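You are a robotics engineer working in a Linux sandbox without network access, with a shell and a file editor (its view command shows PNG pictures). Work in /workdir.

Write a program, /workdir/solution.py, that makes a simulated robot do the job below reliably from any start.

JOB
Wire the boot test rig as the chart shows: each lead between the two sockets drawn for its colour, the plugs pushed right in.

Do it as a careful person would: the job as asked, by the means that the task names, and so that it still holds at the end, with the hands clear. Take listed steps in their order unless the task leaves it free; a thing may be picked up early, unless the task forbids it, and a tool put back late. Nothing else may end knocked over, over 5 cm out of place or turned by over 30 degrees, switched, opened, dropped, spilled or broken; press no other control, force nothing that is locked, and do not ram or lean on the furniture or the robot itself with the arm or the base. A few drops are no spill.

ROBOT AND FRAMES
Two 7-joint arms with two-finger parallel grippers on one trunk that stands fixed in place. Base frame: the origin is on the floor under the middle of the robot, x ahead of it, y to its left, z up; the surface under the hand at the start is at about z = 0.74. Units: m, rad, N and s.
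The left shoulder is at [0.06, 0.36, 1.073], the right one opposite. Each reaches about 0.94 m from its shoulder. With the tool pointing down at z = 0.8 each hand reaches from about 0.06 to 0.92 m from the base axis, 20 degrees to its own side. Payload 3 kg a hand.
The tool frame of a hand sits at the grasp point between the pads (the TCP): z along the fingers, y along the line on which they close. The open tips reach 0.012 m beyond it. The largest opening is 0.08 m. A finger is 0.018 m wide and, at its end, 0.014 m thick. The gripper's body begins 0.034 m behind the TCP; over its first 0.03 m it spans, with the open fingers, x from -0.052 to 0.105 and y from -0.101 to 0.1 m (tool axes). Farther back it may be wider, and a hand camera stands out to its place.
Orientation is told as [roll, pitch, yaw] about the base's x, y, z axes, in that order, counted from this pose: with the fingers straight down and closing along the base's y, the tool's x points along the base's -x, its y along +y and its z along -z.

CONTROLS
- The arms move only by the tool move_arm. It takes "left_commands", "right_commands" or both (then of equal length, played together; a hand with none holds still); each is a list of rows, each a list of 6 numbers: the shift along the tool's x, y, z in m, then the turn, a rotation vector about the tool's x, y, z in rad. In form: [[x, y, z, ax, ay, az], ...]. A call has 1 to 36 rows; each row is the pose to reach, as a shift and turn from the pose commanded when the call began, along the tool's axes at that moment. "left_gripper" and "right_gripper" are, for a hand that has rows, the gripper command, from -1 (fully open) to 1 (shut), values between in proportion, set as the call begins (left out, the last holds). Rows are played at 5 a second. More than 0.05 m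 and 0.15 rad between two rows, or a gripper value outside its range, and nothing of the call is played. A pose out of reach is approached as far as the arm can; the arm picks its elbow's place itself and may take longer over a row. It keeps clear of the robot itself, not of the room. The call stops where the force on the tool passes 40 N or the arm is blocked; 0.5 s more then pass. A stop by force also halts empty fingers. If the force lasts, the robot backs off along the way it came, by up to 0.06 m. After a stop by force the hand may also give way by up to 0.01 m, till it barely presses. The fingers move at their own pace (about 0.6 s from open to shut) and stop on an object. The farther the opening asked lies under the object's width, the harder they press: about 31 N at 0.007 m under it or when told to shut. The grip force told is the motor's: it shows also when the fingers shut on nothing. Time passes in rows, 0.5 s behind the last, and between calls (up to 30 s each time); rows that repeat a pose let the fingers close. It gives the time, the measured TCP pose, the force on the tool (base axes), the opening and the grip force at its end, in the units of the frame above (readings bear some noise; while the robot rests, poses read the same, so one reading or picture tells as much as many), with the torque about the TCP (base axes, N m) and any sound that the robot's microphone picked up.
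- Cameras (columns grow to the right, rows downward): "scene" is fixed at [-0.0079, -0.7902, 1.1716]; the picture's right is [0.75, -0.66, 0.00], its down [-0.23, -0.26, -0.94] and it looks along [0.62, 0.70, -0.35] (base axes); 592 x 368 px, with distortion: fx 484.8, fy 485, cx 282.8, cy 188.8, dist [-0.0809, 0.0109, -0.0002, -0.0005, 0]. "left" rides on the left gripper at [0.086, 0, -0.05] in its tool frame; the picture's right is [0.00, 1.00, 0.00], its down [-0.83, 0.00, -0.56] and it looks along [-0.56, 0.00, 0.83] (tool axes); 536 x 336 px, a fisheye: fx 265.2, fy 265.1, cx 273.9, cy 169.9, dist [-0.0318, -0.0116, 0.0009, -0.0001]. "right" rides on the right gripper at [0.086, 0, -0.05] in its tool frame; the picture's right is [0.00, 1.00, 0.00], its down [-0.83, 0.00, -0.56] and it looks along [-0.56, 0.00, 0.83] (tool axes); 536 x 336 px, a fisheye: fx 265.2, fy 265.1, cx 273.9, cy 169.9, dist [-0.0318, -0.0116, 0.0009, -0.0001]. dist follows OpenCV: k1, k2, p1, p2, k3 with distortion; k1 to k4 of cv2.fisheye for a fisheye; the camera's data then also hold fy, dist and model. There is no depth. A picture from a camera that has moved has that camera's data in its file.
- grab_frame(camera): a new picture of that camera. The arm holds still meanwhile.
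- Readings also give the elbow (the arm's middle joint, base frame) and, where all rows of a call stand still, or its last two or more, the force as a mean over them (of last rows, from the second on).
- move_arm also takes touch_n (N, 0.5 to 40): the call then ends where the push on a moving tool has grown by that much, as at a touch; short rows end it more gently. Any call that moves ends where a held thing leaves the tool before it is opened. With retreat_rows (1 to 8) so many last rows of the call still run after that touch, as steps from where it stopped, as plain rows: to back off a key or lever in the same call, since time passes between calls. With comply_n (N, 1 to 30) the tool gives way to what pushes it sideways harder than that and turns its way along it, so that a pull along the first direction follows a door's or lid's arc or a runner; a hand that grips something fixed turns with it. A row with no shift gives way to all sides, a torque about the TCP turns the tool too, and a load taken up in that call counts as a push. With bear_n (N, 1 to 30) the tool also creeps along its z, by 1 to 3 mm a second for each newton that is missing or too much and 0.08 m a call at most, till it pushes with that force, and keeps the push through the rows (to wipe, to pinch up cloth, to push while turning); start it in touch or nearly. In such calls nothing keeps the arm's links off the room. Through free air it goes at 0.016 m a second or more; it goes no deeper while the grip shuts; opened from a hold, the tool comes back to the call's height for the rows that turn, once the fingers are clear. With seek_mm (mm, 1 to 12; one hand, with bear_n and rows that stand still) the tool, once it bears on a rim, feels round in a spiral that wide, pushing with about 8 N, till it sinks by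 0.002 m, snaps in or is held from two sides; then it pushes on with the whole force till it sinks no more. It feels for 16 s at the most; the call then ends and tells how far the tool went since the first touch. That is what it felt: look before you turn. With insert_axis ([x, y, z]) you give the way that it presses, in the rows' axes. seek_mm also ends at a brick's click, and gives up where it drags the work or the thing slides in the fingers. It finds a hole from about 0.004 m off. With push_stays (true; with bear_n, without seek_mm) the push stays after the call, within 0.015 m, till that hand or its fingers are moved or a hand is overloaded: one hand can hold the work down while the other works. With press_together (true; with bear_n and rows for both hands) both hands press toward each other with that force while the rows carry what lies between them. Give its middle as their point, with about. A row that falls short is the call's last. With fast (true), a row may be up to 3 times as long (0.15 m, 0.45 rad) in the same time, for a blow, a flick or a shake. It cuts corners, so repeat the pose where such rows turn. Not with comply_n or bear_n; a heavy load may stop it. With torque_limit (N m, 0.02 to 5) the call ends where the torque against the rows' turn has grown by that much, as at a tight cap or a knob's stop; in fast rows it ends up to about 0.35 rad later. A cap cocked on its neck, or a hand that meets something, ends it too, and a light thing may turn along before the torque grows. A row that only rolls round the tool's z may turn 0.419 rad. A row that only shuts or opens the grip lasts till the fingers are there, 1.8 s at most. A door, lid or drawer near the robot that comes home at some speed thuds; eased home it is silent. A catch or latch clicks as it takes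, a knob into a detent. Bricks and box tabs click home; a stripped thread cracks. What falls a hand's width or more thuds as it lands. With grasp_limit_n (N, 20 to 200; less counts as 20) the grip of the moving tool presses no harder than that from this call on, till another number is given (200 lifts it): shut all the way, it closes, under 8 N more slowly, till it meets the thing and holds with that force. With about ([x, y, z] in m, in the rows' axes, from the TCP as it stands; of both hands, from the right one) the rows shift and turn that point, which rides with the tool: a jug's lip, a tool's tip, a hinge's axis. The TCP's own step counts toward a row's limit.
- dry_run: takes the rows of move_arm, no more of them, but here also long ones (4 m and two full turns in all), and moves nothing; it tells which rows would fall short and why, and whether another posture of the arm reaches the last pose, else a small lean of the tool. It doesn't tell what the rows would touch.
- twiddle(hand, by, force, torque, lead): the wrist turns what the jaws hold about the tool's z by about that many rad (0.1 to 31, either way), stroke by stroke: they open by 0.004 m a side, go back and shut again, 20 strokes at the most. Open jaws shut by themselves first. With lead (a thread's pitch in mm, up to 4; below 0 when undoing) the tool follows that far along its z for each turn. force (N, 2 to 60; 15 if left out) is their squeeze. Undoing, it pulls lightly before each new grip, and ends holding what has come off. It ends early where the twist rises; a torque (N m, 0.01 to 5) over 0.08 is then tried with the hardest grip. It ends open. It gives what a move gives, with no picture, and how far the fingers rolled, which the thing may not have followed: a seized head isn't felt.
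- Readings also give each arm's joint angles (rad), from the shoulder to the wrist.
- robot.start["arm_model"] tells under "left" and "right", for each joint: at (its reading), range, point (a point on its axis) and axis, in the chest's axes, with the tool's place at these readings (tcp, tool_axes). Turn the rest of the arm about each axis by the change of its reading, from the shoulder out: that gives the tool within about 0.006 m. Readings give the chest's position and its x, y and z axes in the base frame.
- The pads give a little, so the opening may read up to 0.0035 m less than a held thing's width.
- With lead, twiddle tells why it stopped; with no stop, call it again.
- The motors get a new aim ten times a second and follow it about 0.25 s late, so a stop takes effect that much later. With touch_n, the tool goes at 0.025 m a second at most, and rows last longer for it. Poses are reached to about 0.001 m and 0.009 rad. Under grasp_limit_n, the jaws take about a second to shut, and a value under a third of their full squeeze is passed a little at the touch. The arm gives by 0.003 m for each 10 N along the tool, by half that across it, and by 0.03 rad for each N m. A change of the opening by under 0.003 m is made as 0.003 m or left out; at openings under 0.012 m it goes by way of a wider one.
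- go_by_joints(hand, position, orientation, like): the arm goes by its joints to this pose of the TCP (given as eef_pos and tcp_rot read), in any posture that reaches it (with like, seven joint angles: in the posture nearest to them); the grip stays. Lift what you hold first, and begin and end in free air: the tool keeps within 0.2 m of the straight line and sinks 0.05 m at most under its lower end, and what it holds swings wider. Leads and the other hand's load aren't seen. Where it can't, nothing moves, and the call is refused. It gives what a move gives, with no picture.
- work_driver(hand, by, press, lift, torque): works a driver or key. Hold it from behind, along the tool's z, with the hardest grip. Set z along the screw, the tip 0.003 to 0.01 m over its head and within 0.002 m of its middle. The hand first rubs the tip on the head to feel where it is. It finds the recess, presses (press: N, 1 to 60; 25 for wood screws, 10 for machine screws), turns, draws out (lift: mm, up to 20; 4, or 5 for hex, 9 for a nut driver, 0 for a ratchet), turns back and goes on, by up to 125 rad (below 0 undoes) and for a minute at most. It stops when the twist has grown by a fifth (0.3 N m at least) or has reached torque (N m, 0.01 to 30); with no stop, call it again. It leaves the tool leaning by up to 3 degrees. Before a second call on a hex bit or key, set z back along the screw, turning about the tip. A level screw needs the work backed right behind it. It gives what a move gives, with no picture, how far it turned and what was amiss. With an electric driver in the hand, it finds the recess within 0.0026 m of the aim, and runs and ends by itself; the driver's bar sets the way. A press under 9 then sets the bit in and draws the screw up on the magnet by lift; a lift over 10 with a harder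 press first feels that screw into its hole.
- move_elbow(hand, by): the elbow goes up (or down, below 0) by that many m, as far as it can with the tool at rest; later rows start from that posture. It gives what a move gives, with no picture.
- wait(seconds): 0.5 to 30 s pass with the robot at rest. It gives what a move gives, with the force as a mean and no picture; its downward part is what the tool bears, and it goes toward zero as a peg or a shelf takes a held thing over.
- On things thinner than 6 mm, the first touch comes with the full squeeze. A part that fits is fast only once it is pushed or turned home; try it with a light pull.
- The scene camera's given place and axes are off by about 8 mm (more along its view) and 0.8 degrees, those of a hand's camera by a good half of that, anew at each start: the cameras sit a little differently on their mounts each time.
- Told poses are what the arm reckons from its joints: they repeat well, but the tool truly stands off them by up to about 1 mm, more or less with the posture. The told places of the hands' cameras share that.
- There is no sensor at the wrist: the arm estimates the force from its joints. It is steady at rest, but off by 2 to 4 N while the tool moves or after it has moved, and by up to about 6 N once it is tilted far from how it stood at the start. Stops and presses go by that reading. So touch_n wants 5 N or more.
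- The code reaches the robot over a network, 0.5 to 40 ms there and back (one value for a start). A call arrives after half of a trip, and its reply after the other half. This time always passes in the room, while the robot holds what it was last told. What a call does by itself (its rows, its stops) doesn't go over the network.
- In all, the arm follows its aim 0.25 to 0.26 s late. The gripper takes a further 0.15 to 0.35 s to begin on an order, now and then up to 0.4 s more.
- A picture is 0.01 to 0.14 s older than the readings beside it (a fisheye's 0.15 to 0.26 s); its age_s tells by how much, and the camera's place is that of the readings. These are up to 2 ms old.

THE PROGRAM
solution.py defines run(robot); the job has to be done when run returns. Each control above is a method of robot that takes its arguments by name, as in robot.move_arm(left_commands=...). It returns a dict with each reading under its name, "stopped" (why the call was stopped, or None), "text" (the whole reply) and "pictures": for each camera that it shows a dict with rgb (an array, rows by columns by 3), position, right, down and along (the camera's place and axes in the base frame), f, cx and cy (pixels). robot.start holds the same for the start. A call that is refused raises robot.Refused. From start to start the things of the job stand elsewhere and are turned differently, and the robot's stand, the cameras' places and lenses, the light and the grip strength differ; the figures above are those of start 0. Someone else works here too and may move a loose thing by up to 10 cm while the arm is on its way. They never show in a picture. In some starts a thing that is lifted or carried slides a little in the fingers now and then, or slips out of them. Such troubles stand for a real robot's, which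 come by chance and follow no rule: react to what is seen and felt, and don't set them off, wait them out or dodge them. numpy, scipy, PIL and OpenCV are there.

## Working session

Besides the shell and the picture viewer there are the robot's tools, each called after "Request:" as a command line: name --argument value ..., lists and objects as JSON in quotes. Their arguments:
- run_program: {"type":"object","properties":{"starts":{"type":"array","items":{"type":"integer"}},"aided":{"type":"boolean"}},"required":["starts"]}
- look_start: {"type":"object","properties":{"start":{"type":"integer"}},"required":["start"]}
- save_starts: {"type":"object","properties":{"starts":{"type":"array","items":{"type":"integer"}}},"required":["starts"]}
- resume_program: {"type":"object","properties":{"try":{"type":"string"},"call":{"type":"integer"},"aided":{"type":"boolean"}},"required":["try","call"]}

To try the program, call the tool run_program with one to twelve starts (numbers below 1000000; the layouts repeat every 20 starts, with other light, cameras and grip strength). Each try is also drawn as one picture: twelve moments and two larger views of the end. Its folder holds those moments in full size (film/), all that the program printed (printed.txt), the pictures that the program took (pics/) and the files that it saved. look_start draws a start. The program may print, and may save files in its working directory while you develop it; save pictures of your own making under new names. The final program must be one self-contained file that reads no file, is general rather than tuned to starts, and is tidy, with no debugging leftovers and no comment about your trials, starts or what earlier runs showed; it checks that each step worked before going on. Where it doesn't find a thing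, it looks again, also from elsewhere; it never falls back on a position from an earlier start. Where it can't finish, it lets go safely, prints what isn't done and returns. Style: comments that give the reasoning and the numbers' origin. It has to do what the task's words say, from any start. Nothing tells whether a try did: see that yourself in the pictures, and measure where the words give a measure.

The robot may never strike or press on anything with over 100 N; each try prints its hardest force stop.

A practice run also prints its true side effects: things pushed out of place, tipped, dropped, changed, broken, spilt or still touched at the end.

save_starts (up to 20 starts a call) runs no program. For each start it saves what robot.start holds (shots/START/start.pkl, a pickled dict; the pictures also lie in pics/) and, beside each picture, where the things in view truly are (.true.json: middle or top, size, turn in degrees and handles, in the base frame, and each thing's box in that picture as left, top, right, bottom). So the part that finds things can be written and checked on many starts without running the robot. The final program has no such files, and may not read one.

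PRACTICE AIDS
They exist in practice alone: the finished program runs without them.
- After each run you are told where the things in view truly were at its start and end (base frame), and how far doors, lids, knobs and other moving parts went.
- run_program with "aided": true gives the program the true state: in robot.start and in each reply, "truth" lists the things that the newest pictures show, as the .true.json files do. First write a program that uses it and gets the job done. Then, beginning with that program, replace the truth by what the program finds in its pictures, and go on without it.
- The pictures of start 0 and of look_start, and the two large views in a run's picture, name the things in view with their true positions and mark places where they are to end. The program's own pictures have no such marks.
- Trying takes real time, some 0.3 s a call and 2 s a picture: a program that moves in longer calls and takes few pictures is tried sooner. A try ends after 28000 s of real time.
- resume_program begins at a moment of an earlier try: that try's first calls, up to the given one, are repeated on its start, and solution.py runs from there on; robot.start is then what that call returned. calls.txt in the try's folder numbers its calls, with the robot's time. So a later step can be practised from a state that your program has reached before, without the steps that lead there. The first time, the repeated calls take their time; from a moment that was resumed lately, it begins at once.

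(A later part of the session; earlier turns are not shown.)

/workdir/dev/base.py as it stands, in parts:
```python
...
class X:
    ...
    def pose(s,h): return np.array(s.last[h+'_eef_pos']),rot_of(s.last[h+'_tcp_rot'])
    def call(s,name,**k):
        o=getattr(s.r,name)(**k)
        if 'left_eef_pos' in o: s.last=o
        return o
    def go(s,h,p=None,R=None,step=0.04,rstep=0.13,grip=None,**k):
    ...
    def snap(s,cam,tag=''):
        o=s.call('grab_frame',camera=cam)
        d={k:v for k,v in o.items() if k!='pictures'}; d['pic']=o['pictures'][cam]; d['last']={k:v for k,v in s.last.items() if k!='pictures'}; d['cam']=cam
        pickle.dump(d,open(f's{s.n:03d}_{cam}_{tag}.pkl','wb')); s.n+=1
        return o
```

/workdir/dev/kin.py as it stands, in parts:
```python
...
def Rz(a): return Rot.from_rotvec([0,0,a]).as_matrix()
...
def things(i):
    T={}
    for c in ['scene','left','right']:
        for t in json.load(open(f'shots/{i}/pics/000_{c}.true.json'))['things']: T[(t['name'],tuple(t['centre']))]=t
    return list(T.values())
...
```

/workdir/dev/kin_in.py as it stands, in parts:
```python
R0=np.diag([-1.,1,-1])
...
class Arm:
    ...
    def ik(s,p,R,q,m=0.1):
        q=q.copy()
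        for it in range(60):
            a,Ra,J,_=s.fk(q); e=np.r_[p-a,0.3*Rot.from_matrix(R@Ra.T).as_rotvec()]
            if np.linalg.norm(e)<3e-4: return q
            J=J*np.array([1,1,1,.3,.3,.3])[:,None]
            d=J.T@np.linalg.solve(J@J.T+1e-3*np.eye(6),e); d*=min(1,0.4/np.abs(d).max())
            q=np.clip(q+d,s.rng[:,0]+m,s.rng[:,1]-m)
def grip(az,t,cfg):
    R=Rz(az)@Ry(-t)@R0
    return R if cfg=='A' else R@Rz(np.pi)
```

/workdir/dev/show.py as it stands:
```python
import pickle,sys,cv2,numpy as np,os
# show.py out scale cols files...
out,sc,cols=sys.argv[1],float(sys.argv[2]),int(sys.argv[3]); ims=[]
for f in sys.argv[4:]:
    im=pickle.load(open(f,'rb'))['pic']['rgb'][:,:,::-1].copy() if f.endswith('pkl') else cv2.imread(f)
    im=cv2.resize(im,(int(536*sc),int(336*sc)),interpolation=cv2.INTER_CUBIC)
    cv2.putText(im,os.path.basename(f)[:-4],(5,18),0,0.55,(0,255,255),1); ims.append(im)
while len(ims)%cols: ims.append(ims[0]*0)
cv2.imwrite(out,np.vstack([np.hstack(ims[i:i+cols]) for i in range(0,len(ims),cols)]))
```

```bash
cd /workdir; R=runs/003_start1; grep -E "^(go|like|stopped|went|heard|stops|time|the )" $R/printed.txt | cut -c1-190; ls $R/*.pkl | xargs -n1 basename | tr '\n' ' '
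```

```text
go left t=3.1 err [ 1.  -0.5  0.3] 0.0 F [0.2, 1.3, -0.8] w 0.08 q [-0.056, -0.801, -0.234, 2.812, -0.185, 1.122, -0.138] stop None pics []
like [ 0.76229906  0.93084748 -0.08417435  1.05060644 -0.28727912  1.55185569
time: 6.1
go right t=7.7 err [ 8.5 -4.8 28.7] 2.1 F [0.5, -2.4, 3.2] w 0.0295 q [0.73, 1.068, -0.058, 1.04, -0.309, 1.415, -0.635] stop stopped in row 4 (right hand): the force on the tool passed its 
go right t=8.8 err [ 8.  -4.9 58.4] 2.2 F [1.6, -2.7, 3.8] w 0.0298 q [0.731, 1.063, -0.058, 1.051, -0.312, 1.407, -0.634] stop stopped in row 1 (right hand): the force on the tool changed b
go right t=9.6 err [11.1 -5.5 56.6] 3.4 F [0.3, -1.0, 4.2] w 0.0295 q [0.728, 1.058, -0.059, 1.065, -0.314, 1.382, -0.62] stop stopped in row 2 (right hand): the force on the tool passed its
go right t=10.5 err [ 9.7 -4.8 54. ] 3.9 F [-6.6, -2.2, 0.6] w 0.0135 q [0.728, 1.051, -0.058, 1.084, -0.316, 1.36, -0.609] stop stopped in row 2 (right hand): the force on the tool passed i
time: 11.6
stops so far: 3, the hardest at 68 N
go right t=12.5 err [ 3.9 -0.7  0.2] 0.6 F [3.3, 2.0, -0.3] w 0.015 q [0.737, 1.021, -0.049, 1.014, -0.314, 1.511, -0.675] stop None pics []
go right t=15.6 err [-0.2 -0.8 -0.2] 0.3 F [-0.4, -0.6, 0.5] w 0.015 q [0.716, 0.768, 0.099, 1.623, -0.911, 0.559, -1.606] stop None pics []
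go right t=17.0 err [ 0.   0.7 -0.1] 0.3 F [-0.2, 0.5, 0.8] w 0.015 q [0.733, 0.909, 0.058, 1.532, -0.958, 0.497, -1.553] stop None pics []
go right t=17.9 err [ 0.2 -0.4  0.1] 0.3 F [-1.0, 0.0, -0.3] w 0.015 q [0.682, 0.981, 0.086, 1.408, -0.913, 0.525, -1.656] stop None pics []
go right t=18.6 err [-0.4  0.5  0.2] 0.4 F [-0.5, -0.3, -0.2] w 0.015 q [0.686, 0.983, 0.084, 1.405, -0.909, 0.532, -1.648] stop None pics []
time: 34.4
the right tool went since the first touch: [0.0003, -0.0043, -0.0062]
stops so far: 3, the hardest at 68 N
went [22.5 -3.8 -5.9]
time: 36.5
go right t=37.6 err [ 3.5 -2.   0.9] 0.6 F [-0.7, -0.1, 0.2] w 0.0239 q [0.654, 0.958, 0.103, 1.386, -0.89, 0.56, -1.707] stop None pics []
go right t=38.8 err [ 0.3 -0.2  0.3] 0.2 F [-1.1, -0.3, 0.7] w 0.0239 q [0.681, 0.702, 0.138, 1.649, -0.892, 0.59, -1.648] stop None pics []
like [ 0.79906542  0.78607533 -0.0592621   1.29981274 -0.29479797  1.46866447
time: 41.0
stops so far: 3, the hardest at 68 N
go right t=42.3 err [-1.3  1.9 25.6] 1.1 F [1.5, 0.6, 1.8] w 0.03 q [0.778, 0.92, -0.031, 1.314, -0.33, 1.318, -0.559] stop stopped in row 3 (right hand): the force on the tool passed its li
go right t=43.8 err [-0.2  0.9 54. ] 1.4 F [2.6, 0.8, 1.2] w 0.03 q [0.778, 0.923, -0.031, 1.314, -0.333, 1.312, -0.552] stop stopped in row 2 (right hand): the force on the tool changed by 
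go right t=44.7 err [ 3.5  4.9 47.9] 5.2 F [3.4, 0.9, 0.3] w 0.03 q [0.791, 0.916, -0.044, 1.347, -0.353, 1.243, -0.494] stop stopped in row 2 (right hand): the force on the tool passed its 
go right t=45.7 err [ 5.9  7.4 43.1] 8.4 F [2.9, 1.9, 0.5] w 0.012 q [0.798, 0.902, -0.052, 1.389, -0.372, 1.168, -0.454] stop stopped in row 2 (right hand): the force on the tool passed its
time: 46.7
stops so far: 6, the hardest at 449 N
go right t=47.9 err [-0.5 -0.5  0. ] 0.3 F [1.3, 1.4, 0.1] w 0.0302 q [0.766, 0.853, -0.017, 1.311, -0.323, 1.396, -0.593] stop None pics []
go right t=51.0 err [ 0.1 -0.  -0.1] 0.2 F [-0.4, -0.8, 0.8] w 0.0302 q [0.478, 0.401, -0.26, 2.26, -1.501, 0.098, -1.26] stop None pics []
go right t=52.4 err [ 0.1  0.2 -0.1] 0.2 F [-0.7, 0.6, 0.4] w 0.0302 q [0.485, 0.592, -0.271, 2.103, -1.805, 0.066, -0.915] stop None pics []
go right t=53.3 err [-0.7 -0.3 -0.1] 0.4 F [-0.9, -0.3, 0.5] w 0.0302 q [0.459, 0.648, -0.288, 2.03, -1.599, 0.026, -1.147] stop None pics []
go right t=54.0 err [0.9 0.2 0.6] 0.5 F [-1.5, 0.2, 0.6] w 0.0302 q [0.463, 0.651, -0.291, 2.023, -1.628, 0.026, -1.103] stop None pics []
time: 73.0
the right tool went since the first touch: [0.0001, -0.0031, 0.0049]
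stops so far: 6, the hardest at 449 N
went [22.4 -2.2  4.5]
time: 74.5
go right t=75.6 err [ 2.8 -1.2  0.8] 0.3 F [-0.8, 0.7, 0.5] w 0.0241 q [0.367, 0.572, -0.201, 2.066, -1.374, 0.073, -1.428] stop None pics []
go right t=76.8 err [-0.7  0.1 -0.1] 0.5 F [-0.4, -1.3, 0.4] w 0.0241 q [0.386, 0.278, -0.159, 2.33, -1.304, 0.154, -1.491] stop None pics []
go right t=79.2 err [ 50.1  54.6 -32.8] 0.0 F [0.3, 1.0, -0.3] w 0.0241 q [0.513, -1.072, -0.846, 3.035, -1.23, 0.728, -2.314] stop None pics []
like [ 0.85870037  0.69391063 -0.02180313  1.43904861 -0.11577277  1.51716132
time: 83.1
stops so far: 6, the hardest at 449 N
go left t=84.2 err [-0.7  0.1  0.2] 0.3 F [-3.6, 1.9, -1.2] w 0.03 q [0.824, 0.885, 0.019, 1.431, -0.145, 1.339, -0.19] stop None pics []
go left t=86.0 err [-0.6 -0.2  0.5] 0.3 F [-3.4, 2.6, -1.0] w 0.03 q [0.822, 0.946, 0.021, 1.408, -0.148, 1.302, -0.185] stop None pics []
go left t=86.8 err [ 0.1  0.  -0.3] 0.6 F [-3.1, 2.0, -1.1] w 0.03 q [0.826, 0.941, 0.017, 1.421, -0.154, 1.286, -0.178] stop None pics []
go left t=88.1 err [ 0.2  0.3 -0.7] 0.4 F [-3.1, 2.2, -0.6] w 0.0152 q [0.826, 0.948, 0.017, 1.408, -0.154, 1.3, -0.18] stop None pics []
time: 89.1
stops so far: 6, the hardest at 449 N
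go left t=90.6 err [0.5 0.1 0.5] 0.3 F [-2.9, 2.4, -2.2] w 0.0152 q [0.838, 0.768, 0.002, 1.447, -0.127, 1.44, -0.211] stop None pics []
go left t=94.3 err [-0.3  0.3 -0.6] 0.4 F [1.7, -1.2, -1.1] w 0.0152 q [0.483, 0.44, -0.328, 2.206, -1.644, -0.037, -1.278] stop None pics []
go left t=95.7 err [-0.1 -0.6  0. ] 0.1 F [2.6, -0.7, -0.9] w 0.0152 q [0.325, 0.604, -0.143, 2.04, -2.042, 0.023, -0.897] stop None pics []
go left t=96.6 err [-0.   0.8 -0.1] 0.4 F [0.7, 0.0, -1.5] w 0.0152 q [0.4, 0.679, -0.26, 1.948, -1.826, -0.051, -1.084] stop None pics []
go left t=97.3 err [-0.2 -0.6  0.4] 0.2 F [1.3, 0.0, -1.1] w 0.0152 q [0.412, 0.679, -0.276, 1.951, -1.789, -0.065, -1.114] stop None pics []
time: 102.7
the left tool went since the first touch: [0.0246, 0.0038, 0.0008]
heard: snap
stops so far: 6, the hardest at 449 N
stopped in row 10 (left hand): it sank and bears again, or is held from two sides; the commanded pose is now the measured one
went [26.6  3.7  0.8]
time: 104.1
go left t=105.2 err [ 0.5  0.4 -0.2] 0.2 F [2.0, 0.1, -1.5] w 0.0241 q [0.307, 0.609, -0.176, 2.03, -1.356, -0.017, -1.611] stop None pics []
go left t=106.3 err [-0.4 -1.  -0.2] 0.2 F [1.3, 0.2, -1.6] w 0.0241 q [0.295, 0.314, -0.133, 2.3, -1.309, 0.038, -1.681] stop None pics []
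s000_scene_.pkl s001_right_pre.pkl s002_right_held.pkl s003_scene_carry.pkl s004_right_front.pkl s005_right_near.pkl s006_right_in.pkl s007_right_after.pkl s008_scene_.pkl s009_right_pre.pkl s010_right_held.pkl s011_scene_carry.pkl s012_right_front.pkl s013_right_near.pkl s014_right_in.pkl s015_right_after.pkl s016_scene_.pkl s017_scene_.pkl s018_left_pre.pkl s019_left_held.pkl s020_scene_carry.pkl s021_left_front.pkl s022_left_near.pkl s023_left_in.pkl s024_left_after.pkl s025_scene_.pkl 
```

View /workdir/runs/003_start1/film.png

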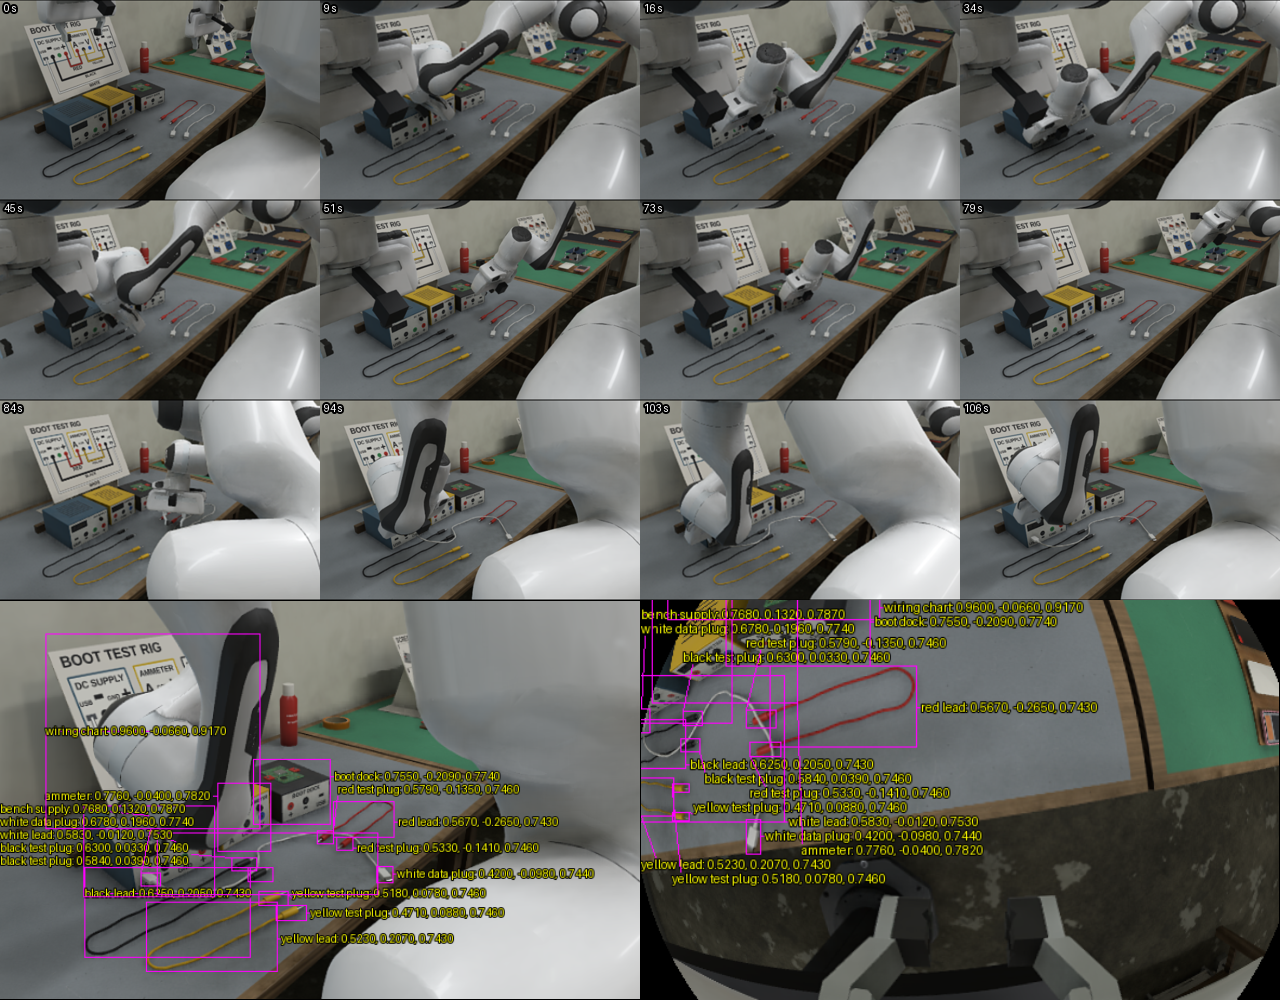

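```bash
cd /workdir; R=runs/003_start1; python3 dev/show.py v/a.png 1.3 2 $R/s018* $R/s019* $R/s020* $R/s021* $R/s023* $R/s024*; ls $R/film
cat > dev/k2.py <<'E'
import sys; sys.path.insert(0,'dev')
from kin import *
for i in range(20):
    T=things(i); B=[t for t in T if t['name'] in('bench supply','ammeter','boot dock')]; s=''
    for th in T:
        if 'plug' in th['name']:
            best=(9,'')
            for b in B:
                l=Rz(np.radians(b['yaw']+90)).T@(np.array(th['centre'])-b['centre'])
                d=np.hypot(max(-l[0]-0.08,0),max(abs(l[1])-b['size'][0]/2,0))
                if d<best[0]: best=(d,b['name'][-3:],th['yaw']-b['yaw']-90)
            s+=f" {th['name'][0]}{best[0]*1000:4.0f}/{best[2]:3.0f}{best[1][0]}"
    print(f'{i:2d}',s)
E
python3 dev/k2.py
```

```text
00_0s.png
01_9s.png
02_16s.png
03_34s.png
04_45s.png
05_51s.png
06_73s.png
07_79s.png
08_84s.png
09_94s.png
10_103s.png
11_106s.png
 0  b 127/ 25t b  84/ 25t r 114/ 34o r  74/ 34o y 213/ 28p y 171/ 28p w 256/ 29o w 213/ 23t
 1  b  92/ -5p b  48/ -5p r 148/ 12o r 101/ 12o y 202/-12p y 155/-12p w 246/ 35o w 208/ 35o
 2  b 129/  6p b  82/  6p r 121/ 13t r  74/ 13t y 236/ 18o y 192/ 19t w 216/ 11o w 168/ 11o
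 3  b 115/ 24t b  73/ 25p r 156/ -9o r 109/ -9o y 204/-13p y 157/-13p w 255/-19t w 210/-19t
 4  b 124/-14p b  79/-14p r  88/ 39t r  51/ 39t y 187/  9t y 140/  9t w 207/ 22t w 163/ 22t
 5  b 112/ -3p b  64/ -3p r 115/ -5t r  69/ -7o y 197/-12p y 150/-12p w 219/  8o w 171/  8o
 6  b 107/ 25p b  58/ 30p r 123/  2o r  84/  2o y 253/ -3p y 207/ -4p w 212/ 11o w 165/ 11o
 7  b 111/ 12p b  62/ 11p r 108/ 16o r  76/ 10t y 228/-25p y 187/-25p w 206/  6o w 160/  6o
 8  b 115/ 17p b  70/ 17p r 117/-10t r  70/-10t y 246/ -2t y 198/ -2t w 232/-16o w 186/-16o
 9  b 128/ -7p b  80/ -6p r 144/-30t r  98/-29t y 244/-16t y 198/-16t w 233/ 27t w 196/ 20t
10  b 127/-10p b  80/-14p r  88/ 34t r  49/ 34t y 209/-30p y 169/-32p w 270/ -6t w 222/ -6t
11  b 149/  2p b 105/ 12p r 124/ -8o r  80/ -6o y 258/-13p y 211/-14p w 246/ 27o w 203/ 25o
12  b 122/ 22p b  77/ 22p r 143/ 29t r 101/ 29t y 210/  9t y 162/  9t w 235/-24t w 199/-26t
13  b 227/-24o b 191/-24o r 120/ 12o r  89/ 12o y 237/-16o y 192/-16o w 165/  0o w 118/  0o
14  b 143/ 34p b  94/ 27p r 231/ -1t r 182/ -1t y 237/  9p y 213/  8p w 224/-22o w 180/-22o
15  b 161/-19p b 115/-19p r 128/ -1t r  80/ -1t y 249/ 30t y 209/ 30t w 233/-10o w 186/-10o
16  b 136/-20p b  91/-20p r 192/ 12o r 153/ 12o y 239/ 14p y 192/ 14p w 213/  9o w 164/  9o
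17  b 138/ 19t b  91/ 17p r  75/  4o r  40/ -1t y 194/-15p y 148/-15p w 229/-13o w 181/-13o
18  b 139/ 19t b  92/ 20t r 119/ -9o r  71/ -9o y 234/ 18t y 193/ 25p w 231/-18o w 185/-17o
19  b 144/-37p b 105/-30t r 148/ 16o r 102/ 16o y 248/  1t y 200/  1t w 267/ -8o w 219/ -8o
```

View /workdir/v/a.png

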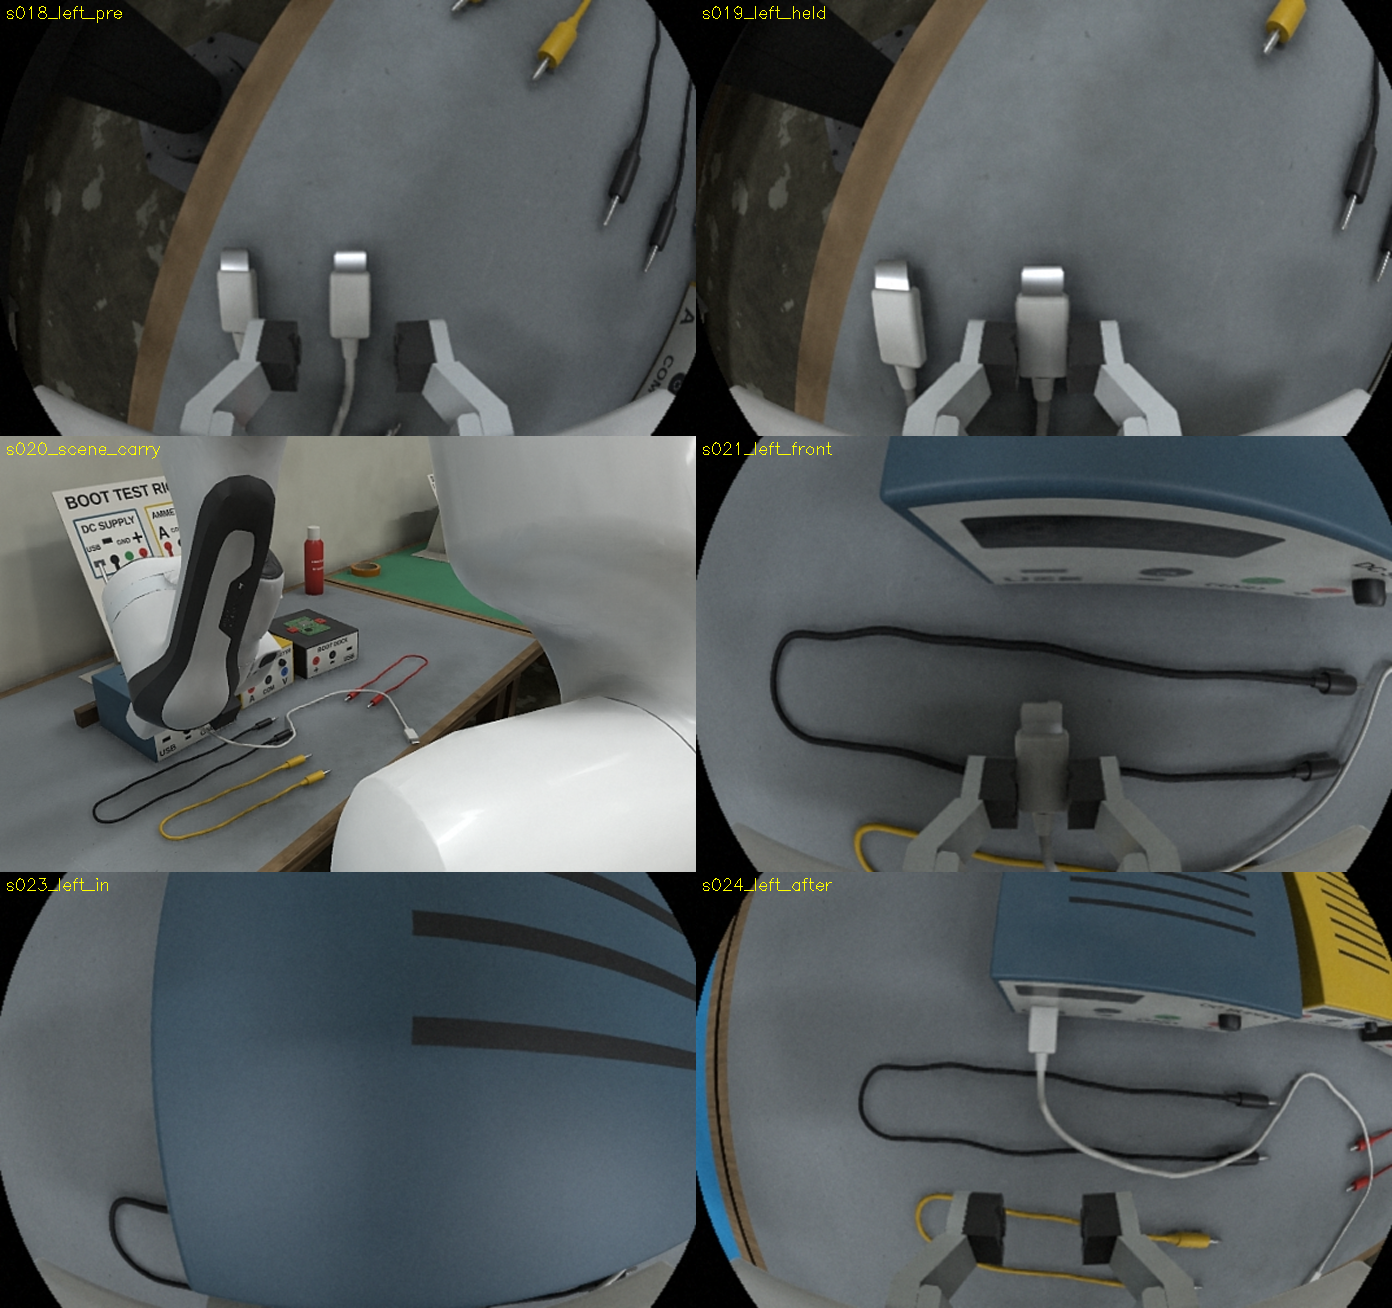

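```bash
cd /workdir; cat > dev/e3.py <<'E'
CAM=np.array([0.086,0,-0.05])
def run(robot):
    x=X(robot); A={h:Arm(robot.start,h) for h in('left','right')}
    box={t['name']:t for t in robot.start['truth']}
    def jump(h,p,R,j7):
        q0=np.array([0.4,0.2,0,2.2,0,0.8,j7]); q=A[h].ik(np.array(p),R,q0)
        o=x.call('go_by_joints',hand=h,position=list(map(float,p)),orientation=list(map(float,Rot.from_matrix(R@R0.T).as_euler('xyz'))),like=list(map(float,q0 if q is None else q)))
        print('jump',o['time'],q,o[h+'_joint angles'],o['stopped'])
    def look(h,tag):
        x.call('wait',seconds=0.5); o=x.snap(h,tag)
        for t in o['truth']: box[t['name']]=t
    x.go('right',[0.35,-0.5,1.05])
    for h,sg in(('left',1),('right',-1)):
        x.go(h,[0.47,-0.03,1.02],R0); look(h,'over')
        c=np.array(box['ammeter']['centre']); c[0]-=0.08; c[2]=0.773
        R=grip(0,np.radians(-28),'A'); x.go(h,c+[-0.13,0.05*sg,0.26]-R@CAM,R); look(h,'top')
        c[1]+=0.08*sg
        for al in (0.8,0,-0.8):
            R=grip(al*sg,np.radians(8),'A'); cam=c+Rz(al*sg)@[-0.15,0,0.16]
            x.go(h,cam-R@CAM,R); look(h,'cal')
        x.go(h,x.pose(h)[0]+[-0.05,0,0.08])
        R=grip(0,np.radians(45),'B'); cam=c+[-0.11,0,0.2]
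        jump(h,cam-R@CAM+[-0.03,0,0.1],R,-2.7)
        x.go(h,cam-R@CAM,R); look(h,'cal')
        R=grip(-0.9*sg*-1,np.radians(35),'B'); cam=c+[-0.12,0,0.2]
        x.go(h,cam-R@CAM,R); look(h,'cal')
        R=grip(1.57*sg,np.radians(25),'B'); cam=c+[-0.13,-0.08*sg,0.2]
        x.go(h,cam-R@CAM,R); look(h,'cal')
        x.go(h,x.pose(h)[0]+[-0.03,0,0.1])
        jump(h,[0.35,0.5*sg,1.05],R0,0)
    print(robot.dry_run(left_commands=[[0,0,0.1,0,0,0],[-0.9,0,0.1,0,0,0],[0,0,0.1,0,0,2.9]]))
    print(robot.dry_run(left_commands=[[0,0,0.1,0,0,0],[0,0,0.1,0,0,-1]]))
E
cat dev/base.py dev/kin_in.py dev/e3.py > solution.py
```

```text
(no output)
```

Request:
run_program --starts '[2,3,10,17]' --aided true

```text
start 2: the program crashed; ended at 49 s after 46 calls; force stops 0; side effects: none; picture: runs/004_start2/film.png
truly, at the start (base frame, m): black lead middle [0.493, 0.179, 0.743]; black test plug middle [0.502, 0.008, 0.746], turned 11.0 degrees; black test plug middle [0.549, 0.017, 0.746], turned 11.0 degrees; red lead middle [0.555, -0.269, 0.743]; red test plug middle [0.517, -0.145, 0.746], turned 6.0 degrees; red test plug middle [0.565, -0.14, 0.746], turned 6.0 degrees; yellow lead middle [0.397, -0.008, 0.743]; yellow test plug middle [0.4, -0.138, 0.746], turned 12.0 degrees; yellow test plug middle [0.447, -0.128, 0.746], turned 12.0 degrees; white lead middle [0.441, -0.401, 0.742]; white data plug middle [0.402, -0.238, 0.744], turned 5.0 degrees; white data plug middle [0.45, -0.233, 0.744], turned 5.0 degrees; boot dock middle [0.693, -0.298, 0.774], turned -96.0 degrees; bench supply middle [0.709, 0.042, 0.787], turned -85.0 degrees; ammeter middle [0.72, -0.14, 0.782], turned -97.0 degrees; wiring chart middle [0.913, -0.204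, 0.917], turned -100.0 degrees
truly, at the end (base frame, m): black lead middle [0.493, 0.179, 0.743]; black test plug middle [0.502, 0.008, 0.746], turned 11.0 degrees; black test plug middle [0.549, 0.017, 0.746], turned 11.0 degrees; red lead middle [0.555, -0.269, 0.743]; red test plug middle [0.517, -0.145, 0.746], turned 6.0 degrees; red test plug middle [0.565, -0.14, 0.746], turned 6.0 degrees; yellow lead middle [0.397, -0.008, 0.743]; yellow test plug middle [0.4, -0.138, 0.746], turned 12.0 degrees; yellow test plug middle [0.447, -0.128, 0.746], turned 12.0 degrees; white lead middle [0.441, -0.401, 0.742]; white data plug middle [0.402, -0.238, 0.744], turned 5.0 degrees; white data plug middle [0.45, -0.233, 0.744], turned 5.0 degrees; boot dock middle [0.693, -0.298, 0.774], turned -96.0 degrees; ammeter middle [0.72, -0.14, 0.782], turned -97.0 degrees; wiring chart middle [0.913, -0.204, 0.917], turned -100.0 degrees; bench supply middle [0.709, 0.042, 0.787], turned -85.0 degrees
[0.745, 0.143, 0.117, 2.257, -1.34, 0.599, -1.173] None
go left t=20.4 err [ 0.3 -0.4  0.7] 0.1 F [-0.8, 0.9, 0.4] w 0.08 q [0.782, 0.403, 0.026, 2.136, -1.583, 0.546, -0.925] stop None pics []
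go left t=23.6 err [-0.6  0.1 -0. ] 0.3 F [0.5, 0.8, 1.4] w 0.08 q [0.822, 0.588, 0.15, 1.751, -0.749, 1.143, -0.843] stop None pics []
go left t=26.3 err [ 0.2 -0.3  0.5] 0.3 F [1.1, 0.5, -0.4] w 0.08 q [0.885, 1.052, 0.155, 0.855, -0.365, 1.618, -0.529] stop None pics []
go left t=28.5 err [ 0.5  0.1 -0.4] 0.1 F [2.1, -0.4, 1.9] w 0.08 q [0.904, 0.876, 0.175, 0.918, -0.351, 1.737, -0.522] stop None pics []
jump 32.2 [-0.07167868 -0.75459556 -0.36257798  2.76663777 -0.27458876  1.11122213
 -0.21711228] [-0.082, -0.75, -0.351, 2.766, -0.267, 1.108, -0.222] None
go right t=35.3 err [-0.5  0.2  0.1] 0.3 F [0.9, -1.4, -1.5] w 0.08 q [0.133, -0.005, 0.546, 2.213, 0.002, 0.935, 0.679] stop None pics []
go right t=37.8 err [ 0.2 -0.4  1.4] 0.2 F [-0.5, -0.5, 0.4] w 0.08 q [-0.045, 0.384, 0.356, 1.859, 0.019, 1.388, 0.309] stop None pics []
go right t=40.9 err [-0.6  0.5  0.5] 0.3 F [1.0, -1.2, -0.6] w 0.08 q [0.187, 0.297, 0.157, 2.19, -0.295, 0.614, 1.372] stop None pics []
go right t=43.9 err [ 0.9 -0.4 -0.4] 0.4 F [0.0, -0.6, -0.8] w 0.08 q [-0.035, 0.222, 0.286, 2.347, -0.222, 0.454, 0.429] stop None pics []
go right t=46.8 err [-0.3 -0.5  0.6] 0.2 F [-0.3, -0.1, -0.2] w 0.08 q [-0.365, 0.267, 0.52, 2.307, -0.096, 0.496, -0.586] stop None pics []
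go right t=48.9 err [-0.7  0.3 -0.4] 0.0 F [-0.1, -2.3, -2.7] w 0.08 q [-0.41, -0.068, 0.597, 2.436, 0.194, 0.656, -0.759] stop None pics []
Traceback (most recent call last):
  File "solution.py", line 84, in run
    jump(h,cam-R@CAM+[-0.03,0,0.1],R,-2.7)
    ~~~~^^^^^^^^^^^^^^^^^^^^^^^^^^^^^^^^^^
  File "solution.py", line 68, in jump
    o=x.call('go_by_joints',hand=h,position=list(map(float,p)),orientation=list(map(float,Rot.from_matrix(R@R0.T).as_euler('xyz'))),like=list(map(float,q0 if q is None else q)))
  File "solution.py", line 13, in call
    o=getattr(s.r,name)(**k)
Refused: it found no way there; nothing moved

start 3: the program ran to its end; ended at 71 s after 59 calls; force stops 0; side effects: none; picture: runs/004_start3/film.png
truly, at the start (base frame, m): black lead middle [0.561, 0.219, 0.745]; black test plug middle [0.615, 0.059, 0.746], turned 27.0 degrees; black test plug middle [0.658, 0.081, 0.746], turned 27.0 degrees; red lead middle [0.572, -0.193, 0.743]; red test plug middle [0.579, -0.064, 0.746], turned -14.0 degrees; red test plug middle [0.625, -0.075, 0.746], turned -14.0 degrees; yellow lead middle [0.573, 0.269, 0.743]; yellow test plug middle [0.524, 0.149, 0.746], turned -11.0 degrees; yellow test plug middle [0.571, 0.139, 0.746], turned -11.0 degrees; white lead middle [0.457, -0.206, 0.74]; white data plug middle [0.479, -0.04, 0.744], turned -16.0 degrees; white data plug middle [0.525, -0.053, 0.744], turned -16.0 degrees; bench supply middle [0.808, 0.157, 0.787], turned -88.0 degrees; boot dock middle [0.803, -0.182, 0.774], turned -95.0 degrees; ammeter middle [0.813, -0.015, 0.782], turned -87.0 degrees
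truly, at the end (base frame, m): black lead middle [0.561, 0.219, 0.745]; black test plug middle [0.615, 0.059, 0.746], turned 27.0 degrees; black test plug middle [0.658, 0.081, 0.746], turned 27.0 degrees; red lead middle [0.572, -0.193, 0.743]; red test plug middle [0.579, -0.064, 0.746], turned -14.0 degrees; red test plug middle [0.625, -0.075, 0.746], turned -14.0 degrees; yellow lead middle [0.573, 0.269, 0.743]; yellow test plug middle [0.524, 0.149, 0.746], turned -11.0 degrees; yellow test plug middle [0.571, 0.139, 0.746], turned -11.0 degrees; white lead middle [0.457, -0.206, 0.74]; white data plug middle [0.479, -0.04, 0.744], turned -16.0 degrees; white data plug middle [0.525, -0.053, 0.744], turned -16.0 degrees
]}, {'name': 'white lead', 'centre': [0.457, -0.206, 0.74], 'corners': [[0.519, -0.073, 0.744], [0.473, -0.06, 0.744], [0.41, -0.327, 0.733], [0.44, -0.334, 0.741]], 'top_z': 0.745}, {'name': 'white data plug', 'centre': [0.479, -0.04, 0.744], 'size': [0.016, 0.008, 0.047], 'yaw': -16.0, 'tilt': 90, 'foot_top_z': [0.74, 0.748]}, {'name': 'white data plug', 'centre': [0.525, -0.053, 0.744], 'size': [0.016, 0.008, 0.047], 'yaw': -16.0, 'tilt': 90, 'foot_top_z': [0.74, 0.748]}], 'pictures': {}}
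{'stopped': None, 'text': 'every row is in reach', 'every row is in reach': '', 'truth': [{'name': 'black lead', 'centre': [0.561, 0.219, 0.745], 'corners': [[0.647, 0.104, 0.746], [0.546, 0.333, 0.745], [0.49, 0.311, 0.742], [0.604, 0.082, 0.746]], 'top_z': 0.752}, {'name': 'black test plug', 'centre': [0.615, 0.059, 0.746], 'size': [0.012, 0.012, 0.055], 'yaw': 27.0, 'tilt': 90, 'foot_top_z': [0.74, 0.752]}, {'name': 'black test plug', 'centre': [0.658, 0.081, 0.746], 'size': [0.012, 0.012, 0.055], 'yaw': 27.0, 'tilt': 90, 'foot_top_z': [0.74, 0.752]}, {'name': 'red lead', 'centre': [0.572, -0.193, 0.743], 'corners': [[0.619, -0.1, 0.746], [0.573, -0.088, 0.746], [0.532, -0.27, 0.742], [0.571, -0.279, 0.742]], 'top_z': 0.747}, {'name': 'red test plug', 'centre': [0.579, -0.064, 0.746], 'size': [0.012, 0.012, 0.055], 'yaw': -14.0, 'tilt': 90, 'foot_top_z': [0.74, 0.752]}, {'name': 'red test plug', 'centre': [0.625, -0.075, 0.746], 'size': [0.012, 0.012, 0.055], 'yaw': -14.0, 'tilt': 90, 'foot_top_z': [0.74, 0.752]}, {'name': 'yellow lead', 'centre': [0.573, 0.269, 0.743], 'corners': [[0.607, 0.352, 0.742], [0.575, 0.355, 0.742], [0.529, 0.174, 0.746], [0.576, 0.164, 0.746]], 'top_z': 0.747}, {'name': 'yellow test plug', 'centre': [0.524, 0.149, 0.746], 'size': [0.012, 0.012, 0.055], 'yaw': -11.0, 'tilt': 90, 'foot_top_z': [0.74, 0.752]}, {'name': 'yellow test plug', 'centre': [0.571, 0.139, 0.746], 'size': [0.012, 0.012, 0.055], 'yaw': -11.0, 'tilt': 90, 'foot_top_z': [0.74, 0.752]}, {'name': 'white lead', 'centre': [0.457, -0.206, 0.74], 'corners': [[0.519, -0.073, 0.744], [0.473, -0.06, 0.744], [0.41, -0.327, 0.733], [0.44, -0.334, 0.741]], 'top_z': 0.745}, {'name': 'white data plug', 'centre': [0.479, -0.04, 0.744], 'size': [0.016, 0.008, 0.047], 'yaw': -16.0, 'tilt':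 90, 'foot_top_z': [0.74, 0.748]}, {'name': 'white data plug', 'centre': [0.525, -0.053, 0.744], 'size': [0.016, 0.008, 0.047], 'yaw': -16.0, 'tilt': 90, 'foot_top_z': [0.74, 0.748]}], 'pictures': {}}

start 10: the program crashed; ended at 50 s after 46 calls; force stops 0; side effects: none; picture: runs/004_start10/film.png
truly, at the start (base frame, m): black lead middle [0.486, 0.202, 0.744]; black test plug middle [0.441, 0.037, 0.746], turned -1.0 degrees; black test plug middle [0.489, 0.031, 0.746], turned -5.0 degrees; red lead middle [0.548, -0.302, 0.743]; red test plug middle [0.506, -0.193, 0.746], turned 30.0 degrees; red test plug middle [0.547, -0.169, 0.746], turned 30.0 degrees; yellow lead middle [0.446, 0.061, 0.744]; yellow test plug middle [0.371, -0.045, 0.746], turned -21.0 degrees; yellow test plug middle [0.414, -0.065, 0.746], turned -23.0 degrees; white lead middle [0.322, -0.305, 0.742]; white data plug middle [0.328, -0.137, 0.744], turned -10.0 degrees; white data plug middle [0.375, -0.146, 0.744], turned -10.0 degrees; bench supply middle [0.648, 0.051, 0.787], turned -81.0 degrees; boot dock middle [0.661, -0.3, 0.774], turned -99.0 degrees; ammeter middle [0.679, -0.131, 0.782], turned -94.0 degrees; wiring chart middle [0.872, -0.183, 0.917], turned -91.0 degrees
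truly, at the end (base frame, m): black lead middle [0.486, 0.202, 0.744]; black test plug middle [0.441, 0.037, 0.746], turned -1.0 degrees; black test plug middle [0.489, 0.031, 0.746], turned -5.0 degrees; red lead middle [0.548, -0.302, 0.743]; red test plug middle [0.506, -0.193, 0.746], turned 30.0 degrees; red test plug middle [0.547, -0.169, 0.746], turned 30.0 degrees; yellow lead middle [0.446, 0.061, 0.744]; yellow test plug middle [0.371, -0.045, 0.746], turned -21.0 degrees; yellow test plug middle [0.414, -0.065, 0.746], turned -23.0 degrees; white lead middle [0.322, -0.305, 0.742]; white data plug middle [0.328, -0.137, 0.744], turned -10.0 degrees; white data plug middle [0.375, -0.146, 0.744], turned -10.0 degrees; boot dock middle [0.661, -0.3, 0.774], turned -99.0 degrees; ammeter middle [0.679, -0.131, 0.782], turned -94.0 degrees; wiring chart middle [0.872, -0.183, 0.917], turned -91.0 degrees; bench supply middle [0.648, 0.051, 0.787], turned -81.0 degrees
39008] [0.588, 0.065, 0.333, 2.358, -1.335, 0.634, -1.127] None
go left t=21.3 err [ 0.5  0.  -0.5] 0.1 F [1.0, -0.7, 0.8] w 0.08 q [0.691, 0.339, 0.173, 2.246, -1.628, 0.611, -0.855] stop None pics []
go left t=24.7 err [-0.1 -0.5  0.6] 0.3 F [2.0, 0.0, -1.0] w 0.08 q [0.749, 0.524, 0.276, 1.869, -0.792, 1.155, -0.756] stop None pics []
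go left t=27.5 err [-0.2  0.8  0.4] 0.4 F [1.4, 0.3, -2.4] w 0.08 q [0.824, 0.888, 0.269, 1.168, -0.421, 1.511, -0.419] stop None pics []
go left t=29.7 err [ 0.4  0.1 -0.5] 0.1 F [1.8, 0.0, -1.5] w 0.08 q [0.836, 0.726, 0.298, 1.194, -0.386, 1.648, -0.421] stop None pics []
jump 33.0 [-0.07132026 -0.7543809  -0.36217373  2.76690313 -0.27432074  1.11099855
 -0.21641656] [-0.072, -0.754, -0.361, 2.766, -0.276, 1.11, -0.213] None
go right t=36.3 err [-0.6 -0.2 -0.1] 0.1 F [-1.4, -0.8, 1.4] w 0.08 q [0.183, -0.009, 0.494, 2.217, 0.003, 0.934, 0.675] stop None pics []
go right t=38.9 err [-0.3  0.8  0.6] 0.4 F [-1.2, 1.4, -0.9] w 0.08 q [0.009, 0.274, 0.323, 2.014, 0.079, 1.326, 0.305] stop None pics []
go right t=42.1 err [-0.5  0.1 -0.4] 0.4 F [-2.5, 0.9, 0.0] w 0.08 q [0.211, 0.218, 0.169, 2.309, -0.298, 0.586, 1.415] stop None pics []
go right t=45.1 err [ 0.6 -0.3  0.1] 0.2 F [-0.2, -1.5, 0.3] w 0.08 q [0.03, 0.131, 0.262, 2.473, -0.183, 0.415, 0.447] stop None pics []
go right t=48.1 err [0.2 0.6 0.7] 0.1 F [-1.7, 0.1, -0.8] w 0.08 q [-0.183, 0.154, 0.38, 2.442, 0.054, 0.443, -0.656] stop None pics []
go right t=50.3 err [-0.1  0.1  0.1] 0.2 F [-1.9, -1.6, -0.3] w 0.08 q [-0.171, -0.178, 0.4, 2.56, 0.243, 0.641, -0.754] stop None pics []
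Traceback (most recent call last):
  File "solution.py", line 84, in run
    jump(h,cam-R@CAM+[-0.03,0,0.1],R,-2.7)
    ~~~~^^^^^^^^^^^^^^^^^^^^^^^^^^^^^^^^^^
  File "solution.py", line 68, in jump
    o=x.call('go_by_joints',hand=h,position=list(map(float,p)),orientation=list(map(float,Rot.from_matrix(R@R0.T).as_euler('xyz'))),like=list(map(float,q0 if q is None else q)))
  File "solution.py", line 13, in call
    o=getattr(s.r,name)(**k)
Refused: it found no way there; nothing moved

start 17: the program ran to its end; ended at 67 s after 59 calls; force stops 0; side effects: none; picture: runs/004_start17/film.png
truly, at the start (base frame, m): black lead middle [0.424, 0.101, 0.745]; black test plug middle [0.458, -0.065, 0.746], turned 20.0 degrees; black test plug middle [0.503, -0.048, 0.746], turned 20.0 degrees; red lead middle [0.517, -0.258, 0.743]; red test plug middle [0.509, -0.132, 0.746], turned 0.0 degrees; red test plug middle [0.557, -0.131, 0.746], turned 0.0 degrees; yellow lead middle [0.433, 0.156, 0.743]; yellow test plug middle [0.382, 0.037, 0.746], turned -12.0 degrees; yellow test plug middle [0.429, 0.027, 0.746], turned -12.0 degrees; white lead middle [0.316, -0.306, 0.739]; white data plug middle [0.342, -0.14, 0.744], turned -17.0 degrees; white data plug middle [0.388, -0.154, 0.744], turned -17.0 degrees; bench supply middle [0.654, 0.088, 0.787], turned -87.0 degrees; boot dock middle [0.642, -0.255, 0.774], turned -94.0 degrees; ammeter middle [0.676, -0.091, 0.782], turned -89.0 degrees; wire spool middle [0.903, 0.412, 0.755], turned -88.0 degrees
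truly, at the end (base frame, m): black lead middle [0.424, 0.101, 0.745]; black test plug middle [0.458, -0.065, 0.746], turned 20.0 degrees; black test plug middle [0.503, -0.048, 0.746], turned 20.0 degrees; red lead middle [0.517, -0.258, 0.743]; red test plug middle [0.509, -0.132, 0.746], turned 0.0 degrees; red test plug middle [0.557, -0.131, 0.746], turned 0.0 degrees; yellow lead middle [0.433, 0.156, 0.743]; yellow test plug middle [0.382, 0.037, 0.746], turned -12.0 degrees; yellow test plug middle [0.429, 0.027, 0.746], turned -12.0 degrees; white lead middle [0.316, -0.306, 0.739]; white data plug middle [0.342, -0.14, 0.744], turned -17.0 degrees; white data plug middle [0.388, -0.154, 0.744], turned -17.0 degrees
: 'white lead', 'centre': [0.316, -0.306, 0.739], 'corners': [[0.381, -0.175, 0.744], [0.335, -0.161, 0.744], [0.266, -0.425, 0.729], [0.291, -0.436, 0.737]], 'top_z': 0.745}, {'name': 'white data plug', 'centre': [0.342, -0.14, 0.744], 'size': [0.016, 0.008, 0.047], 'yaw': -17.0, 'tilt': 90, 'foot_top_z': [0.74, 0.749]}, {'name': 'white data plug', 'centre': [0.388, -0.154, 0.744], 'size': [0.016, 0.008, 0.047], 'yaw': -17.0, 'tilt': 90, 'foot_top_z': [0.74, 0.748]}], 'pictures': {}}
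{'stopped': None, 'text': 'every row is in reach', 'every row is in reach': '', 'truth': [{'name': 'black lead', 'centre': [0.424, 0.101, 0.745], 'corners': [[0.494, -0.024, 0.746], [0.417, 0.218, 0.746], [0.362, 0.202, 0.742], [0.449, -0.041, 0.746]], 'top_z': 0.751}, {'name': 'black test plug', 'centre': [0.458, -0.065, 0.746], 'size': [0.012, 0.012, 0.055], 'yaw': 20.0, 'tilt': 90, 'foot_top_z': [0.74, 0.752]}, {'name': 'black test plug', 'centre': [0.503, -0.048, 0.746], 'size': [0.012, 0.012, 0.055], 'yaw': 20.0, 'tilt': 90, 'foot_top_z': [0.74, 0.752]}, {'name': 'red lead', 'centre': [0.517, -0.258, 0.743], 'corners': [[0.557, -0.157, 0.746], [0.509, -0.157, 0.746], [0.481, -0.336, 0.742], [0.52, -0.343, 0.742]], 'top_z': 0.747}, {'name': 'red test plug', 'centre': [0.509, -0.132, 0.746], 'size': [0.012, 0.012, 0.055], 'yaw': 0.0, 'tilt': 90, 'foot_top_z': [0.74, 0.752]}, {'name': 'red test plug', 'centre': [0.557, -0.131, 0.746], 'size': [0.012, 0.012, 0.055], 'yaw': 0.0, 'tilt': 90, 'foot_top_z': [0.74, 0.752]}, {'name': 'yellow lead', 'centre': [0.433, 0.156, 0.743], 'corners': [[0.468, 0.239, 0.742], [0.437, 0.243, 0.742], [0.388, 0.062, 0.746], [0.434, 0.052, 0.746]], 'top_z': 0.747}, {'name': 'yellow test plug', 'centre': [0.382, 0.037, 0.746], 'size': [0.012, 0.012, 0.055], 'yaw': -12.0, 'tilt': 90, 'foot_top_z': [0.74, 0.752]}, {'name': 'yellow test plug', 'centre': [0.429, 0.027, 0.746], 'size': [0.012, 0.012, 0.055], 'yaw': -12.0, 'tilt': 90, 'foot_top_z': [0.74, 0.752]}, {'name': 'white lead', 'centre': [0.316, -0.306, 0.739], 'corners': [[0.381, -0.175, 0.744], [0.335, -0.161, 0.744], [0.266, -0.425, 0.729], [0.291, -0.436, 0.737]], 'top_z': 0.745}, {'name': 'white data plug', 'centre': [0.342, -0.14, 0.744], 'size': [0.016, 0.008, 0.047], 'yaw': -17.0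, 'tilt': 90, 'foot_top_z': [0.74, 0.749]}, {'name': 'white data plug', 'centre': [0.388, -0.154, 0.744], 'size': [0.016, 0.008, 0.047], 'yaw': -17.0, 'tilt': 90, 'foot_top_z': [0.74, 0.748]}], 'pictures': {}}
```

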